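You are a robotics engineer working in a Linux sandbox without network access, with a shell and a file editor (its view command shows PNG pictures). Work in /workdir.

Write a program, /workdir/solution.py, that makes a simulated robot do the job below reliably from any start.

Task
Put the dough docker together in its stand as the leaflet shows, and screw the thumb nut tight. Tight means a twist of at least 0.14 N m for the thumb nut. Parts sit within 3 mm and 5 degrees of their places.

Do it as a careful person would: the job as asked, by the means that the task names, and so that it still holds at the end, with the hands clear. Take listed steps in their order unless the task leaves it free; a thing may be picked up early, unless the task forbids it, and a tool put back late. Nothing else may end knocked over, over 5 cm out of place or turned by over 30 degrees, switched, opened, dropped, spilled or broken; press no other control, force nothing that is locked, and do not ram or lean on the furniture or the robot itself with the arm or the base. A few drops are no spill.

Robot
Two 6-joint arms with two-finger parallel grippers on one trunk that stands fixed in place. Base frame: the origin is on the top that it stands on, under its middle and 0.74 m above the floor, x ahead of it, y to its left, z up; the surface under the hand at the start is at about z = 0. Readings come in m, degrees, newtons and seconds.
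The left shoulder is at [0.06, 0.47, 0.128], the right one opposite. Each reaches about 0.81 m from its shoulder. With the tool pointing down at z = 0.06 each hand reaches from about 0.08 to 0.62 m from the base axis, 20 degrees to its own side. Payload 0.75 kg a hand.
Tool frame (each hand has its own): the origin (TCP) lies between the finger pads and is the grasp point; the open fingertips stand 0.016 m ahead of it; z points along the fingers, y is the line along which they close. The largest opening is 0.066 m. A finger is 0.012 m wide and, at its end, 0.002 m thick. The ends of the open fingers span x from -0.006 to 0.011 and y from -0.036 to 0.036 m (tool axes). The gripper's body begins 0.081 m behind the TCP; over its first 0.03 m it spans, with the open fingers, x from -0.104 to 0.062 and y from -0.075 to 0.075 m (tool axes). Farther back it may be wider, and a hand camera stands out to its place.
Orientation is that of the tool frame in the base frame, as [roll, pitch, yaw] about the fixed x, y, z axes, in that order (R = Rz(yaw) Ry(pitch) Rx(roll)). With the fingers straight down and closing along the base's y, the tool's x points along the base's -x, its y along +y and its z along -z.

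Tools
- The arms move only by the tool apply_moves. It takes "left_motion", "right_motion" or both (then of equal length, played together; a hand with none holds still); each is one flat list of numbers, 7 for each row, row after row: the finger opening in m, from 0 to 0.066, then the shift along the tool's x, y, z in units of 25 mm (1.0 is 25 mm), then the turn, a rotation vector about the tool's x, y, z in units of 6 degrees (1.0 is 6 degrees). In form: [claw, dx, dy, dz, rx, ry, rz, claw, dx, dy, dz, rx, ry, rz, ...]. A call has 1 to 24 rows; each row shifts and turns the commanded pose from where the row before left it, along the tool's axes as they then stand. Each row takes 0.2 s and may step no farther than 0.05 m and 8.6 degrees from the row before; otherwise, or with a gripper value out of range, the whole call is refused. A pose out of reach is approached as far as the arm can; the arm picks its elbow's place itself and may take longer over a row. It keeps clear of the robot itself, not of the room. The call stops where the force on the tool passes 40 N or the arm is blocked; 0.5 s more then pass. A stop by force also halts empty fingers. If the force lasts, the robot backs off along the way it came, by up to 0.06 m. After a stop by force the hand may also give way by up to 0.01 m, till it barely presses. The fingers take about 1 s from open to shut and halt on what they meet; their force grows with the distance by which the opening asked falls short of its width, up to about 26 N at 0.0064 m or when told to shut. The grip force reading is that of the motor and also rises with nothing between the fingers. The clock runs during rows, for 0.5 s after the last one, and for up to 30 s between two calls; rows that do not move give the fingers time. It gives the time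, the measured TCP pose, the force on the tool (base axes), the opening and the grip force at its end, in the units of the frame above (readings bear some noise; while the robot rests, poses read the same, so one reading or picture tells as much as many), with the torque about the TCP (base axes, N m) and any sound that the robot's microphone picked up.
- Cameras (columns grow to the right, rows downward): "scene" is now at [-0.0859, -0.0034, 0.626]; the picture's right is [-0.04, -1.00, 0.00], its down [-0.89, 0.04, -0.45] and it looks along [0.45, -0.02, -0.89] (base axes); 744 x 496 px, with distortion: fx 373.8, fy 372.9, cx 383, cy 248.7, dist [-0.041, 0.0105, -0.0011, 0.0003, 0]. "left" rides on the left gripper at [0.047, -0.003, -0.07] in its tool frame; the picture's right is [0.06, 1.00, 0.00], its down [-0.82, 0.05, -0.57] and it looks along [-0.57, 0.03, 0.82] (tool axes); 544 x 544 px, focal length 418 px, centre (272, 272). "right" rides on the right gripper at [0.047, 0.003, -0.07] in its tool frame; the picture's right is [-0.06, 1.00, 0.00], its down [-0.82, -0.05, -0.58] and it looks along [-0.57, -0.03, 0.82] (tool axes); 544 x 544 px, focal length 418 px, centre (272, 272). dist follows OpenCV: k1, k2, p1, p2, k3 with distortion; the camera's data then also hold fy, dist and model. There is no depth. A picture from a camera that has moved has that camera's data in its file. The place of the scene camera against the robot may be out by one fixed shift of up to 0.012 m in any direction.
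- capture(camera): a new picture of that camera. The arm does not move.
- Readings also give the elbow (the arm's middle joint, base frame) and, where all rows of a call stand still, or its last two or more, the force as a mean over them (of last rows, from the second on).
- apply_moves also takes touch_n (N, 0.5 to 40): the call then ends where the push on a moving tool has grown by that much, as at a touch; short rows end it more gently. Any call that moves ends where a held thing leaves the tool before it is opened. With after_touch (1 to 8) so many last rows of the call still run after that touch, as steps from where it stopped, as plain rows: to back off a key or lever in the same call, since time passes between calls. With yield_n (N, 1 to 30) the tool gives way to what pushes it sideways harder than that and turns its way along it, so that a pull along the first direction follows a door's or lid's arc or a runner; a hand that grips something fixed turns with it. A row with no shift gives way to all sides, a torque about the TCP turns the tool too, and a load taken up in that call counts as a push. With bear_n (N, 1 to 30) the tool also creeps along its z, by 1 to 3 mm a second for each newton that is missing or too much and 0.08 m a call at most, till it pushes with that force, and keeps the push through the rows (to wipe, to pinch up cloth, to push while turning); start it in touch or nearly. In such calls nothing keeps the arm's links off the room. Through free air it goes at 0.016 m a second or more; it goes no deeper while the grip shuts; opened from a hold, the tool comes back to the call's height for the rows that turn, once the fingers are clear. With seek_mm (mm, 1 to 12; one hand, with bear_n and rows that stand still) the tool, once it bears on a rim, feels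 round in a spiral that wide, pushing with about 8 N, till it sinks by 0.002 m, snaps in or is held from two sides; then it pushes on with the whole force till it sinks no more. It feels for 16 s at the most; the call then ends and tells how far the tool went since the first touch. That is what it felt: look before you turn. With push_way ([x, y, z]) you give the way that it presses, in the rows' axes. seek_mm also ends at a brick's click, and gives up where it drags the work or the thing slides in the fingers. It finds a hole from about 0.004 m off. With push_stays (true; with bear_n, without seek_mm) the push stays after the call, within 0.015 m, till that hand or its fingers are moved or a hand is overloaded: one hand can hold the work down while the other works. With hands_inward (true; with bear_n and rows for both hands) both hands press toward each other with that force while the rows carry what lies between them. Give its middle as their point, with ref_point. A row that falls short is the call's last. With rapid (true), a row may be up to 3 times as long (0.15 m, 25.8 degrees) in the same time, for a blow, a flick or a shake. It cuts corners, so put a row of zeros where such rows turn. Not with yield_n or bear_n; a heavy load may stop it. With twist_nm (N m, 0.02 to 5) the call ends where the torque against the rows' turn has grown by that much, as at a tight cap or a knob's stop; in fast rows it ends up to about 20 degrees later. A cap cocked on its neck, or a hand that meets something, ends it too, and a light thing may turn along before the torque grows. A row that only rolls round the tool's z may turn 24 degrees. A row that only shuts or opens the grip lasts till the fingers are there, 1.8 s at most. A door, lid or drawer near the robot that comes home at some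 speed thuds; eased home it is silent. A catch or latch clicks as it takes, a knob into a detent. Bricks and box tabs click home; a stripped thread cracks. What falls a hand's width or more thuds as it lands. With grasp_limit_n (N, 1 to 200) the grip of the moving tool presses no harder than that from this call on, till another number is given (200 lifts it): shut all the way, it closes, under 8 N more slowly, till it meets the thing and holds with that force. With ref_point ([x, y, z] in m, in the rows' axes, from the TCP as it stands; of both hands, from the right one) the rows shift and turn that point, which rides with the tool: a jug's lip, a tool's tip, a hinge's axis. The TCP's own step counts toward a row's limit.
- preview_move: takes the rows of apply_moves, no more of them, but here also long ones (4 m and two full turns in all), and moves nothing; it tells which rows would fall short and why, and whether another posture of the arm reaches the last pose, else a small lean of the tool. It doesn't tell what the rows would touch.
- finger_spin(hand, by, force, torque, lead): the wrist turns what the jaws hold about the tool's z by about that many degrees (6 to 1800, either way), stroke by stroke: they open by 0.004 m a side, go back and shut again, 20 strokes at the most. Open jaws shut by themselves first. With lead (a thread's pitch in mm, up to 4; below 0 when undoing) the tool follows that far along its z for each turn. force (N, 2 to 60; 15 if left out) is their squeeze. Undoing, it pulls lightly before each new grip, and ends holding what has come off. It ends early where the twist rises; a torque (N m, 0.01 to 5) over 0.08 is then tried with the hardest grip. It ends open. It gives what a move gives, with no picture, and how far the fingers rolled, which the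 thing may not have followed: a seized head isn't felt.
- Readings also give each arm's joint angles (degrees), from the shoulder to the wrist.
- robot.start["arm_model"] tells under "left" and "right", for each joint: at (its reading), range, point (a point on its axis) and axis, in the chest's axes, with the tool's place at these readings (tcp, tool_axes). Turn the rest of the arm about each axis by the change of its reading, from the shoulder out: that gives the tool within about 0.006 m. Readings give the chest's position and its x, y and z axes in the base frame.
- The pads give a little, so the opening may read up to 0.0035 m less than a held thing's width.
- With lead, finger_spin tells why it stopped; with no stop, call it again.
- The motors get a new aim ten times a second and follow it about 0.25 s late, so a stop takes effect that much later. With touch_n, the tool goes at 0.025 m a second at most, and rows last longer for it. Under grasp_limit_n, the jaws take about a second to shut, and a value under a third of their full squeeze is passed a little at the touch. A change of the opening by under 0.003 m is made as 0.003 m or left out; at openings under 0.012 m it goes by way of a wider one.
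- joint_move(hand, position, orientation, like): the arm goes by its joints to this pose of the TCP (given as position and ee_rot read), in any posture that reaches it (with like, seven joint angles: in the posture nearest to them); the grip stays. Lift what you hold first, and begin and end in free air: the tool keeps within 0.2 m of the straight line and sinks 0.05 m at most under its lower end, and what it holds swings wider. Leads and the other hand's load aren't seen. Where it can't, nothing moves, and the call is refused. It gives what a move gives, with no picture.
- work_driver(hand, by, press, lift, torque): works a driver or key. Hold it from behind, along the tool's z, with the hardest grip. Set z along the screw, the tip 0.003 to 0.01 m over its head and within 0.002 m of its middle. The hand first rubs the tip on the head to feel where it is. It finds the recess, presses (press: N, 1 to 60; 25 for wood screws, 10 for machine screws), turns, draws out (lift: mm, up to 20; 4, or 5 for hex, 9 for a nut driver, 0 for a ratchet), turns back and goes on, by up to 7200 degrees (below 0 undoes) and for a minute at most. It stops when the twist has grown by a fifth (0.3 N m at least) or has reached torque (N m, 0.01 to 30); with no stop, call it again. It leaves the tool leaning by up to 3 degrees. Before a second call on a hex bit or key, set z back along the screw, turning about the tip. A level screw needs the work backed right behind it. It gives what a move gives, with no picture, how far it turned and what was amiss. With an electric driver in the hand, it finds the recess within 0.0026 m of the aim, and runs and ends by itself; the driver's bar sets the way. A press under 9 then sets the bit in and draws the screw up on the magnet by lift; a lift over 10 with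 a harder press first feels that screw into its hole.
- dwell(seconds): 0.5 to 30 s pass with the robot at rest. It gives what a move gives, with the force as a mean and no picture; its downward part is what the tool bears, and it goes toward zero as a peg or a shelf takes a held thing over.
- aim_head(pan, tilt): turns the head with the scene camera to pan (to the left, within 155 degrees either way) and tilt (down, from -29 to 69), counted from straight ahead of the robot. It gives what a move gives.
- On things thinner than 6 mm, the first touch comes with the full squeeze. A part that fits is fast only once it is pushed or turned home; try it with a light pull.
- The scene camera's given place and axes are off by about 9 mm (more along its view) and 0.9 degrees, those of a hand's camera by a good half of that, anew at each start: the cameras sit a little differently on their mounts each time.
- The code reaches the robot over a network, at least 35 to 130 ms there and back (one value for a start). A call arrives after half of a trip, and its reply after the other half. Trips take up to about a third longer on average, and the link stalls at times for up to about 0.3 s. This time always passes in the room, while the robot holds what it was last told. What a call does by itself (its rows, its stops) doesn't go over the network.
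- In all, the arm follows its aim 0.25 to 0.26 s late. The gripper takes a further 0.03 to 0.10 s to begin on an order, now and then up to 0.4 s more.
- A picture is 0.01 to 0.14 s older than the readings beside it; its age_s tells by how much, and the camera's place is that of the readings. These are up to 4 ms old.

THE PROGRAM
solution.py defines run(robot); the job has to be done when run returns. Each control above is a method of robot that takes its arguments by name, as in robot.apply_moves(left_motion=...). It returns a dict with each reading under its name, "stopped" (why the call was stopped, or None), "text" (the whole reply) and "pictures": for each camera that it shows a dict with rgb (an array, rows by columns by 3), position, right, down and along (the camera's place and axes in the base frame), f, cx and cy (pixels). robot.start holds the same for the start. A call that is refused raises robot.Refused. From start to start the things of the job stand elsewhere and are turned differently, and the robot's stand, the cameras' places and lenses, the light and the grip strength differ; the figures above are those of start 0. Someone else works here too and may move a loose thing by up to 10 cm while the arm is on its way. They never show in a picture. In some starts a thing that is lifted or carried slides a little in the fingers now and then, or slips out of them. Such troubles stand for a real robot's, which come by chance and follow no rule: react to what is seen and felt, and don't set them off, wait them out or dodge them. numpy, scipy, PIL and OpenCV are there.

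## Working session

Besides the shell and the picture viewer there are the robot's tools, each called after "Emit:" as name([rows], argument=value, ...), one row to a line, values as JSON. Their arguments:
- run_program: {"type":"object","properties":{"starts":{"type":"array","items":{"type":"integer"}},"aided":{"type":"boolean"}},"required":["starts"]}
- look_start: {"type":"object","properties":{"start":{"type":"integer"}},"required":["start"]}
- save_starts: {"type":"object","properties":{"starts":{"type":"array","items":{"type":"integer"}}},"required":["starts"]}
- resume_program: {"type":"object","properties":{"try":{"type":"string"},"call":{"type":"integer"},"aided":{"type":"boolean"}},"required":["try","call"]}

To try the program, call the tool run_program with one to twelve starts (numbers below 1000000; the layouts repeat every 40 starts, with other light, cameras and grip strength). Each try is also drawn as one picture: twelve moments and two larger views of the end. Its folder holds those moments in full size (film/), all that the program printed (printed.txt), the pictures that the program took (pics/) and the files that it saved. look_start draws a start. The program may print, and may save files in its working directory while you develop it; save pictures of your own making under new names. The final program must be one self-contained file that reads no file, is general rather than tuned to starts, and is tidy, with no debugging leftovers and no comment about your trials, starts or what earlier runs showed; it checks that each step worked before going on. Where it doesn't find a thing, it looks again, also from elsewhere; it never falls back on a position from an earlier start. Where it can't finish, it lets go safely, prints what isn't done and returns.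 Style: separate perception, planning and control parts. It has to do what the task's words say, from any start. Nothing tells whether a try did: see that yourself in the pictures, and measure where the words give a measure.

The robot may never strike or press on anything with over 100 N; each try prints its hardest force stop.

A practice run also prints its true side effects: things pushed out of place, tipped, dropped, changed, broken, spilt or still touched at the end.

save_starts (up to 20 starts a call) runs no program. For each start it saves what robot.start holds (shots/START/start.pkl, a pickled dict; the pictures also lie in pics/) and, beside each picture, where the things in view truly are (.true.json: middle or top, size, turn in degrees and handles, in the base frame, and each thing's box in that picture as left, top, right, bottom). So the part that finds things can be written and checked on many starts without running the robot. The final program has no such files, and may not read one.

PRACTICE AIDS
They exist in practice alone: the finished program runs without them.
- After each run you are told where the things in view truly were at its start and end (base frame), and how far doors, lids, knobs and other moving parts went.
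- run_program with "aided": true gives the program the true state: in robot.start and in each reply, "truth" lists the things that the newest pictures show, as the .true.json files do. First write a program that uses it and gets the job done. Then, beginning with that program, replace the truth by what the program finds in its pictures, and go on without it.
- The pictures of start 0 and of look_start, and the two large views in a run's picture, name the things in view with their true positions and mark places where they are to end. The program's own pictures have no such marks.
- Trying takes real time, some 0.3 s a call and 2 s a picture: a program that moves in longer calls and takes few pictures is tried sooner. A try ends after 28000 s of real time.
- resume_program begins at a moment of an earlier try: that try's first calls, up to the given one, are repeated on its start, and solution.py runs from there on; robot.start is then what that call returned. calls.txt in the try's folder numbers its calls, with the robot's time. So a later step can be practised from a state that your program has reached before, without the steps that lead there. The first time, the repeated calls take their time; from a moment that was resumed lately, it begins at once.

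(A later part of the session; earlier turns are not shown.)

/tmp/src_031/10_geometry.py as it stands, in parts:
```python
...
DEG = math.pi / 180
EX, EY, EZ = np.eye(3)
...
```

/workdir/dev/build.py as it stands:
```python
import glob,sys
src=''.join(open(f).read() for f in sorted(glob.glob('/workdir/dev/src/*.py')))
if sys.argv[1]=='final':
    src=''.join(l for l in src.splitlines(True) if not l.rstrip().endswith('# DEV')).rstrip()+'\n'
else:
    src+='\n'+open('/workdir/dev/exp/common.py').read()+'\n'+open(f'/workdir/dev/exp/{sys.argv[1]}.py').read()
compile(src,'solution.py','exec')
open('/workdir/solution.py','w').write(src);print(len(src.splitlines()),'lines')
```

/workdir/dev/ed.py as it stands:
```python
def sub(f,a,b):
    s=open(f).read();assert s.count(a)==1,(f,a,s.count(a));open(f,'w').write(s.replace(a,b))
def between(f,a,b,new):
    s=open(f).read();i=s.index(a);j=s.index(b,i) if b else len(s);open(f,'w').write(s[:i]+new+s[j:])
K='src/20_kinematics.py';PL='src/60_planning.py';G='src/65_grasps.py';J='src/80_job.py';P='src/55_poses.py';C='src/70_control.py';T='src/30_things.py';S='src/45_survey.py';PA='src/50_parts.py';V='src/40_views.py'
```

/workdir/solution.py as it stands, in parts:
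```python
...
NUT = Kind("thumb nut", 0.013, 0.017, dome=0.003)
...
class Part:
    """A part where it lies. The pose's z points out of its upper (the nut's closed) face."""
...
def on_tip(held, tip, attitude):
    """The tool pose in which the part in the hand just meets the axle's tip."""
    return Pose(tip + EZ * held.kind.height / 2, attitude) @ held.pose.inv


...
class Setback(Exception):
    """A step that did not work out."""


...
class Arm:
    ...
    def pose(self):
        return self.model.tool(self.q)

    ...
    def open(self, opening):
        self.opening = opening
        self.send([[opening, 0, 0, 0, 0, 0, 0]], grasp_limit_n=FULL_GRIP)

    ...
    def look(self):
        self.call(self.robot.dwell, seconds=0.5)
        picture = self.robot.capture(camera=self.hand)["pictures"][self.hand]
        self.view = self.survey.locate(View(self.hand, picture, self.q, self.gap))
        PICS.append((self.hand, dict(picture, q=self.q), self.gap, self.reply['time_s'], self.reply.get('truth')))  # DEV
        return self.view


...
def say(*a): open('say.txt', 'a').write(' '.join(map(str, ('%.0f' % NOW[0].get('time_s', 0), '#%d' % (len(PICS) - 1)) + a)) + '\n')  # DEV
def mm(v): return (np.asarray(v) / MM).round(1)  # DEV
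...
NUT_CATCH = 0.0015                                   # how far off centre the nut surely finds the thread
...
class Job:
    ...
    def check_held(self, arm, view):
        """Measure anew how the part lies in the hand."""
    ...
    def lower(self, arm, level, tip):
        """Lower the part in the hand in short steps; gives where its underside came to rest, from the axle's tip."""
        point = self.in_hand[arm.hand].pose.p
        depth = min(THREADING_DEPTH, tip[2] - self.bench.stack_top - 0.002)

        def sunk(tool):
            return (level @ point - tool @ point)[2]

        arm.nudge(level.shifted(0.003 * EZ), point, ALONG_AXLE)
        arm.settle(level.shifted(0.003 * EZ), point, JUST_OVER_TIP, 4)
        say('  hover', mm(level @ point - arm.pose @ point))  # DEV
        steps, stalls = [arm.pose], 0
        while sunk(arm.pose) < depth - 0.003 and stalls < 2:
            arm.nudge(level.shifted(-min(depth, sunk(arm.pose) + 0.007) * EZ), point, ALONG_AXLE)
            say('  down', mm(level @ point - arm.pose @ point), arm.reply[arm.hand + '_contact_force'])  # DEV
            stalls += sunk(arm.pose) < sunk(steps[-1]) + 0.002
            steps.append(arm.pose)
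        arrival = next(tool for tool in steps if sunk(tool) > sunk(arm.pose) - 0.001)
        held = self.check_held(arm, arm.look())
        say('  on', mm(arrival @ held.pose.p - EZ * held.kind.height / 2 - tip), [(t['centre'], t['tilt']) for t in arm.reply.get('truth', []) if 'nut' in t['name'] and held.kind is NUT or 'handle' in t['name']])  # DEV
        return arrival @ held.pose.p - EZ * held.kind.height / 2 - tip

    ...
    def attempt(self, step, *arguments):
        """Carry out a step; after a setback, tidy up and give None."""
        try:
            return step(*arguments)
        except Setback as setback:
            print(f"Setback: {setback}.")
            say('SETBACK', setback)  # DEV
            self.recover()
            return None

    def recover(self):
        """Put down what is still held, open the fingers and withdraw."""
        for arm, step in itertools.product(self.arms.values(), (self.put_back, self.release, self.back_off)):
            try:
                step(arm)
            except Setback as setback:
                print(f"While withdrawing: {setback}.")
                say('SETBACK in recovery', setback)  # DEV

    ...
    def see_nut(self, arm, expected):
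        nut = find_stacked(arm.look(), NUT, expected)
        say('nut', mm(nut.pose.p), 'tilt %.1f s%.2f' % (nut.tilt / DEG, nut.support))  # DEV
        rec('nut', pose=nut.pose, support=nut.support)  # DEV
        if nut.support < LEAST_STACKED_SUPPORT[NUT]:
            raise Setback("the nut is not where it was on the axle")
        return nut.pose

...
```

```bash
cd /workdir/dev
cat src/45_survey.py src/50_parts.py
```

```text
# =============================================================================
# Perception: the fixtures, and the robot's own errors measured against them
# =============================================================================

# Weights on red, green and blue under which each fixture is brighter than the table.
TINTS = {"blue": (-1, 0, 1), "yellow": (0.3, 0.7, -1), "stand": (-1, 0, 0.7), "leaflet": (-1, 0, 1.2),
         "fingers": (-0.4, -0.4, -0.4)}
BODIES = ("blue", "yellow", "stand", "leaflet")


def tinted(view, name):
    return view.image @ np.array(TINTS[name], np.float32)


def body_outline(name, eye):
    """A fixture's outline in its own frame, running anticlockwise as the eye sees it."""
    if name == "leaflet":
        half, top = LEAFLET_WIDTH / 2, 0.6 * np.array([LEAFLET_RUN, 0, LEAFLET_HEIGHT])
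        corners = np.array([top + half * EY, half * EY, -half * EY, top - half * EY])
        return polyline(zip(corners, corners[1:]), 0.008)
    length, width, height = SLABS[name]
    corners = np.array([[1, 1, 0], [-1, 1, 0], [-1, -1, 0], [1, -1, 0], [1, 1, 0]]) * (length / 2, width / 2, 0)
    edges = []
    for a, b in zip(corners, corners[1:]):
        lift = EZ * (0 if np.cross(b - a, EZ) @ (eye - a) > 0 else height)
        edges.append((a + lift, b + lift))
    return polyline(edges, 0.005)


def fingers_outline(gap):
    left, right = finger_corners(-1, gap)[::-1], finger_corners(1, gap)
    return polyline(list(zip(left, left[1:])) + list(zip(right, right[1:])), 0.0015)


def outline_contrast(view, image, frames, outline, offset, cap):
    """For each trial frame (in the camera's axes), how clearly the image falls across an outline."""
    scores = []
    for frame in frames:
        px, normals = edge_normals(view, frame, *outline)
        step = sample(image, px - offset * normals) - sample(image, px + offset * normals)
        scores.append(np.mean(np.clip(step, -cap / 3, cap) * view.in_frame(px)))
    return np.array(scores)


def search_body(view, name, xs, ys, yaws):
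    """The best place for a fixture on a grid, and its score from 0 to 1."""
    places = np.array(list(itertools.product(xs, ys, yaws)))
    outline = body_outline(name, flat_pose(*places.mean(0)).inv @ view.pose.p)
    image = cv2.GaussianBlur(tinted(view, name), (0, 0), 1.5)
    scores = outline_contrast(view, image, [view.pose.inv @ flat_pose(*p) for p in places], outline, 4, 25)
    return places[scores.argmax()], scores.max() / 25


def find_fixtures(view):
    """Rough places (x, y, yaw) of the boards, the stand and the leaflet; None if one is missing."""
    red, green, blue = np.moveaxis(view.image + 4, 2, 0)
    masks = {"blue": blue > 1.25 * red, "yellow": (green > 1.45 * blue) & (red < 1.35 * green)}
    places = {}
    span = np.arange(-1, 1.01, 0.25)
    for name, mask in masks.items():
        rows, columns = np.nonzero(cv2.erode(mask.astype(np.uint8), np.ones((5, 5))))
        spots = view.on_level(np.c_[columns, rows], BOARD_HEIGHT)
        spots = spots[(np.abs(spots[:, 0] - 0.15) < 0.3) & (np.abs(spots[:, 1]) < 0.45)]
        if len(spots) < 500:
            return None
        x, y = np.median(spots[:, :2], axis=0)
        places[name], _ = search_body(view, name, x + 0.024 * span, y + 0.024 * span, np.arange(-21, 22, 3) * DEG)
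    x, y = (places["blue"][:2] + places["yellow"][:2]) / 2
    places["stand"], stand_score = search_body(view, "stand", x + np.arange(-0.06, 0.12, 0.006),
                                               y + np.arange(-0.05, 0.05, 0.008), np.arange(-15, 16, 3) * DEG)
    places["leaflet"], _ = search_body(view, "leaflet", places["stand"][0] + np.arange(0.07, 0.2, 0.008),
                                       y + np.arange(-0.17, 0.17, 0.01), np.arange(-12, 13, 2) * DEG)
    return places if stand_score > 0.3 else None


def find_mount(views):
    """The camera's shift on its mount, from where the open fingers show in its pictures."""
    view = views[0]
    image = np.min([tinted(v, "fingers") for v in views], axis=0)
    steps = np.arange(-14, 14.1, 2) * MM
    shifts = np.array(list(itertools.product(steps, steps, steps[::2])))
    frames = [CAMERA_MOUNT[view.camera].shifted(shift).inv for shift in shifts]
    return shifts[outline_contrast(view, image, frames, fingers_outline(view.gap), 6, 40).argmax()]


class Survey:
    """The true poses of all cameras and the places of the fixtures, fitted together."""

    SCENE_SIGMA = np.r_[[0.9 * DEG] * 3, [9 * MM] * 3]

    def __init__(self, places):
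        self.arms = {hand: ArmModel(hand) for hand in HANDS}
        self.scene_error = np.zeros(6)
        self.places = places
        self.last_seen = {}

    def frame(self, name):
        return flat_pose(*self.places[name])

    def locate(self, view):
        """Give a view its true camera pose."""
        if view.camera == "scene":
            view.pose = view.given.nudged(self.scene_error)
        else:
            arm = self.arms[view.camera]
            view.mount, view.pose = arm.mount, arm.tool(view.q) @ arm.mount
        return view

    def _pack(self):
        return np.concatenate([self.arms[h].errors for h in HANDS] + [self.scene_error]
                              + [self.places[b] for b in BODIES])

    def _unpack(self, x):
        size = len(ArmModel.SIGMA)
        self.arms = {hand: ArmModel(hand, x[k * size:(k + 1) * size]) for k, hand in enumerate(HANDS)}
        self.scene_error = x[2 * size:2 * size + 6]
        self.places = dict(zip(BODIES, x[2 * size + 6:].reshape(-1, 3)))

    def _in_camera(self, view, name):
        return view.mount.inv if name == "fingers" else view.pose.inv @ self.frame(name)

    def _match(self, view, name, reach):
        """Outline points of a body, the edges found for them and their normals."""
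        frame = self._in_camera(view, name)
        points, tangents = fingers_outline(view.gap) if name == "fingers" else body_outline(name, frame.inv.p)
        px, normals = edge_normals(view, frame, points, tangents)
        keep = view.in_frame(px) if name == "fingers" else view.sees(px, 5) & ((frame @ points)[:, 2] > 0.03)
        if keep.sum() < 8:
            return None
        found, strength = find_edges(tinted(view, name), px[keep], normals[keep], reach)
        strong = strength > max(4, 0.4 * np.percentile(strength, 70))
        return view, name, points[keep][strong], found[strong], normals[keep][strong]

    def fit(self, views, reaches):
        """Fit everything to the edges in the views; gives each hand's share of edges that agree."""
        sigma = np.r_[ArmModel.SIGMA, ArmModel.SIGMA, self.SCENE_SIGMA, np.tile([0.05, 0.05, 0.2], len(BODIES))]
        x = self._pack()
        mean = np.where(np.arange(len(x)) < len(x) - 3 * len(BODIES), 0, x)

        def residuals(trial):
            self._unpack(trial)
            for view in views:
                self.locate(view)
            return np.concatenate([np.sum((v.pixels(self._in_camera(v, name) @ points) - found) * normals, 1)
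                                   for v, name, points, found, normals in matches])

        for reach in reaches:
            matches = []
            for view in map(self.locate, views):
                names = BODIES if view.camera == "scene" else BODIES[:3] + ("fingers",)
                limits = {name: min(reach, 10) if name == "fingers" or view.camera == "scene" else reach for name in names}
                matches += filter(None, (self._match(view, name, limits[name]) for name in names))
            for _ in range(2):
                x = least_squares_step(residuals, x, sigma / 2, mean, scale=max(0.6, reach / 5))
            errors = residuals(x)
        cameras = np.concatenate([[view.camera] * len(points) for view, _, points, _, _ in matches])
        self.last = [(m[0], m[1], e) for m, e in zip(matches, np.split(errors, np.cumsum([len(m[2]) for m in matches])))]  # DEV
        return {hand: np.mean(np.abs(errors[cameras == hand]) < 1.5) for hand in HANDS if hand in cameras}

    def calibrate(self, views):
        for hand in HANDS:
            errors = np.zeros(len(ArmModel.SIGMA))
            errors[9:12] = find_mount([v for v in views if v.camera == hand])
            self.arms[hand] = ArmModel(hand, errors)
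        return self.fit(views, (50, 40, 25, 15, 8, 5, 3, 3))

    def _fit_body(self, view, name, place):
        """A fixture's place from one view alone, and how many of its edges agree with that."""
        kept, agreeing = self.places[name], 0
        for reach in (10, 5, 3, 2):
            self.places[name] = place
            match = self._match(view, name, reach)
            if match is None:
                break
            points, found, normals = match[2:]

            def residuals(trial):
                return np.sum((view.project(flat_pose(*trial) @ points) - found) * normals, 1)

            for _ in range(2):
                place = least_squares_step(residuals, place, (0.01, 0.01, 0.05), place, scale=max(0.6, reach / 5))
            agreeing = np.sum(np.abs(residuals(place)) < 1)
        self.places[name] = kept
        return place, agreeing

    def track(self, view):
        """Let the fixtures' places follow whatever has moved since the last scene picture."""
        for name in BODIES:
            before, usual = self.last_seen.setdefault(name, self._fit_body(view, name, self.places[name]))
            place, agreeing = self._fit_body(view, name, before)
            if agreeing < 0.5 * usual:
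                steps = np.arange(-0.112, 0.113, 0.008)
                rough, _ = search_body(view, name, before[0] + steps, before[1] + steps, before[2] + np.arange(-16, 17, 4) * DEG)
                place, agreeing = self._fit_body(view, name, rough)
            if agreeing > 0.6 * usual and np.linalg.norm((place - before) * (1, 1, 0.1)) > 0.002:
                say('fixture moved', name, (place - before).round(4), agreeing, usual)  # DEV
                self.places[name] = self.places[name] + place - before
                self.last_seen[name] = place, usual


# =============================================================================
# Perception: the loose parts
# =============================================================================

def standing_out(kind, image):
    """A one-channel image in which a kind of part is brighter than the boards and the table."""
    red, green, blue = np.moveaxis(image, -1, 0)
    low, high = np.minimum(np.minimum(red, green), blue), np.maximum(np.maximum(red, green), blue)
    if kind is WHEEL:
        return 1.4 * low - high
    if kind is BUSH:
        return 0.8 * low - 1.1 * high
    if kind is RING:
        return red - 1.4 * green + 0.1 * blue
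    return red - 1.3 * green - 0.25 * blue


def colour_fit(kind, image, brightness):
    """From 0 to 1, how well each pixel's colour suits a kind of part."""
    red, green, blue = np.moveaxis(np.log(np.maximum(image, 0) + 8), -1, 0)
    redness, yellowness, lightness = red - green, green - blue, green - np.log(brightness)

    def above(value, low, high):
        return np.clip((value - low) / (high - low), 0, 1)

    if kind is RING:
        return above(redness - 0.5 * yellowness, 0.15, 0.4)
    if kind is NUT:
        return above(yellowness, 0.3, 0.55) * above(yellowness - redness, 0, 0.2)
    neutral = above(-np.abs(red - blue), -0.45, -0.25)
    return neutral * (above(lightness, -0.25, 0) if kind is WHEEL else above(-lightness, -0.05, 0.15))


class Plan:
    """A view redrawn as a map of the table."""

    CELL, LEVEL = 1.5 * MM, 0.014

    def __init__(self, view):
        xs, ys = np.arange(-0.16, 0.46, self.CELL), np.arange(-0.56, 0.56, self.CELL)
        self.points = np.stack(np.broadcast_arrays(xs[:, None], ys, self.LEVEL), -1)
        px = view.project(self.points)
        self.seen = view.sees(px).astype(np.float32)
        self.image = sample(view.image, px)
        self.brightness = 10 + (cv2.blur(self.image[..., 1] * self.seen, (81, 81))
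                                / (cv2.blur(self.seen, (81, 81)) + 1e-3))
        red = colour_fit(RING, self.image, self.brightness) * self.seen
        self.cloth = cv2.blur(red, (41, 41)) > 0.25
        self.bare = self.seen * (cv2.dilate(self.cloth.astype(np.uint8), np.ones((25, 25))) == 0)

    def cloth_points(self):
        return self.points[::18, ::18][self.cloth[::18, ::18]]

    def spots(self, kind):
        """The places where a disc of the kind's size and colour stands out all round."""
        offsets = np.arange(-26, 27) * self.CELL
        radius, angle = np.hypot(offsets[:, None], offsets), np.arctan2(offsets[:, None], offsets)

        def mean_over(image, mask):
            return cv2.filter2D(image, -1, (mask / mask.sum()).astype(np.float32))

        signal = standing_out(kind, self.image)
        core = (radius < 0.85 * kind.hub) & (radius > (0 if kind.hub < 0.014 else 0.005))
        around = (radius > kind.radius + 0.003) & (radius < kind.radius + 0.01)
        sectors = [mean_over(signal, around & (np.abs(wrap(angle - k * math.pi / 4)) < math.pi / 8)) for k in range(8)]
        contrast = (mean_over(signal, core) - np.sort(sectors, axis=0)[5:7].mean(0)) / self.brightness
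        score = contrast * mean_over(colour_fit(kind, self.image, self.brightness), core) * self.bare
        peaks = (score == cv2.dilate(score, (radius < 1.5 * kind.radius).astype(np.uint8))) & (score > 0.03)
        return [Part(kind, Pose(point), float(value)) for point, value in zip(self.points[peaks], score[peaks])]

    def parts(self):
        """Everything that may be a part, the clearest first."""
        found = []
        for part in sorted((spot for kind in KINDS for spot in self.spots(kind)), key=lambda spot: -spot.support):
            if all(np.linalg.norm(part.pose.p - other.pose.p) > other.kind.radius + 0.004 for other in found):
                found.append(part)
        return found


def spot_near(view, kind, point):
    """Where a view shows a part that is expected within a few centimetres of a point, or None."""
    spots = [spot for spot in Plan(view).spots(kind) if np.linalg.norm((spot.pose.p - point)[:2]) < 0.03]
    return max(spots, key=lambda spot: spot.support - 5 * np.linalg.norm(spot.pose.p - point)).pose.p if spots else None
```

```bash
cd /workdir/dev; cat > /tmp/e.py <<'EOF'
from ed import *
sub(J,'''        """Lower the part in the hand in short steps; gives where its underside came to rest, from the axle's tip."""''',
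'''        """Lower the part in the hand in short steps; gives the offset of its underside from the tip, and its tilt, on arrival."""''')
between(J,'''        held = self.check_held(arm, arm.look())
        say('  on\'''','''    def slip_on''','''        held = self.check_held(arm, arm.look())
        part = Part(held.kind, arrival @ held.pose)
        say('  on', mm(part.pose.p - EZ * held.kind.height / 2 - tip), 'tilt %.1f' % (part.tilt / DEG), [(t['centre'], t['tilt']) for t in arm.reply.get('truth', []) if 'nut' in t['name'] and held.kind is NUT or 'handle' in t['name']])  # DEV
        return part.pose.p - EZ * held.kind.height / 2 - tip, part.tilt

''')
sub(J,'''        offset = self.lower(arm, on_tip(self.in_hand[arm.hand], tip, attitude), tip)''','''        offset, _ = self.lower(arm, on_tip(self.in_hand[arm.hand], tip, attitude), tip)''')
sub(J,'''                offset = self.lower(arm, on_tip(self.in_hand[arm.hand], aim, attitude), tip)
                if np.hypot(*offset[:2]) < NUT_CATCH:
''','''                offset, tilt = self.lower(arm, on_tip(self.in_hand[arm.hand], aim, attitude), tip)
                if np.hypot(*offset[:2]) < NUT_CATCH and tilt < 5 * DEG:
''')
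sub(J,'''NUT_CATCH = 0.0015 ''','''NUT_CATCH = 0.0012 ''')
sub(J,'''        If it comes down off centre it''','''        If it comes down askew it''')
sub(J,'''        except Setback as setback:
            print(f"Setback: {setback}.")
            say('SETBACK', setback)  # DEV
''','''        except MISHAPS as setback:
            print(f"Setback: {setback}.")
            say('SETBACK', setback, '' if isinstance(setback, Setback) else traceback.format_exc())  # DEV
''')
sub(J,'''            except Setback as setback:
                print(f"While withdrawing: {setback}.")
                say('SETBACK in recovery', setback)  # DEV
''','''            except MISHAPS as setback:
                print(f"While withdrawing: {setback}.")
                say('SETBACK in recovery', setback, '' if isinstance(setback, Setback) else traceback.format_exc())  # DEV
''')
sub(J,'''    except Setback as setback:
        say('GAVE UP', setback)  # DEV
''','''    except MISHAPS as setback:
        say('GAVE UP', setback, '' if isinstance(setback, Setback) else traceback.format_exc())  # DEV
''')
sub(C,'''    """A step that did not work out."""

''','''    """A step that did not work out."""


MISHAPS = (Setback, ValueError, LookupError, cv2.error)      # the last three: a picture with too little in it to work on

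''')
sub('src/10_geometry.py','''import itertools
import math
''','''"""Put the dough docker together in its stand and screw the thumb nut tight.

Perception  finds the boards, the stand and the leaflet, measures the errors of the arms and
            cameras against them, and fits outline models to the parts and the axle's tip.
Planning    chooses viewpoints, grasps, threading poses and routes that keep clear of all that.
Control     moves the soft arms and carries out the job: bush, five wheels with a ring between
            each two, bush, nut. Each step is checked, and tried anew after a setback.

Lengths are in metres and angles in radians.
"""
import itertools
import math
''')
EOF
PYTHONPATH=. python3 /tmp/e.py; python3 build.py final; python3 - <<'EOF'
import ast,re,collections
s=open('/workdir/solution.py').read();t=ast.parse(s)
words=collections.Counter(re.findall(r'[A-Za-z_]\w*',s))
for n in ast.walk(t):
    names=[]
    if isinstance(n,(ast.FunctionDef,ast.ClassDef)): names=[n.name]
    elif isinstance(n,ast.Assign):
        for tg in n.targets:
            for m in ast.walk(tg):
                if isinstance(m,ast.Name): names.append(m.id)
                if isinstance(m,ast.Attribute): names.append(m.attr)
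    for x in names:
        if words[x]<2: print('unused',x,n.lineno)
print(max(map(len,s.splitlines())), sum(len(l)>130 for l in s.splitlines()))
for f in ast.walk(t):
    if isinstance(f,ast.FunctionDef):
        st={m.id for m in ast.walk(f) if isinstance(m,ast.Name) and isinstance(m.ctx,ast.Store)}|{a.arg for a in f.args.args}
        ld={m.id for m in ast.walk(f) if isinstance(m,ast.Name) and isinstance(m.ctx,ast.Load)}
        if st-ld-{'_','self'}: print(f.name,st-ld-{'_','self'})
EOF
python3 -m pyflakes ../solution.py 2>&1 | head; grep -n "\.settle(" src/*.py | grep -v "^\S*\s*arm.settle" 
```

```text
2219 lines
unused turn_onto 53
unused LEAFLET_DEPTH 245
unused __matmul__ 65
133 2
python3.13: No module named pyflakes
```

```bash
cd /workdir/dev; ls src; wc -l src/*; grep -n "turn_onto\|LEAFLET_DEPTH" src/*; awk 'length>130{print FILENAME": "FNR": "length}' src/*
```

```text
10_geometry.py
20_kinematics.py
30_things.py
40_views.py
45_survey.py
50_parts.py
55_poses.py
60_planning.py
65_grasps.py
70_control.py
80_job.py
   108 src/10_geometry.py
   107 src/20_kinematics.py
    51 src/30_things.py
    98 src/40_views.py
   200 src/45_survey.py
    85 src/50_parts.py
   283 src/55_poses.py
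   237 src/60_planning.py
   269 src/65_grasps.py
   236 src/70_control.py
   593 src/80_job.py
  2267 total
src/10_geometry.py:53:def turn_onto(a, b):
src/30_things.py:30:LEAFLET_WIDTH, LEAFLET_RUN, LEAFLET_HEIGHT, LEAFLET_DEPTH = 0.42, 0.1, 0.265, 0.2
src/60_planning.py: 132: 133
src/65_grasps.py: 111: 132
src/70_control.py: 233: 138
src/70_control.py: 235: 170
src/70_control.py: 236: 165
src/80_job.py: 159: 160
src/80_job.py: 258: 141
src/80_job.py: 353: 242
src/80_job.py: 411: 145
src/80_job.py: 494: 261
src/80_job.py: 529: 131
```

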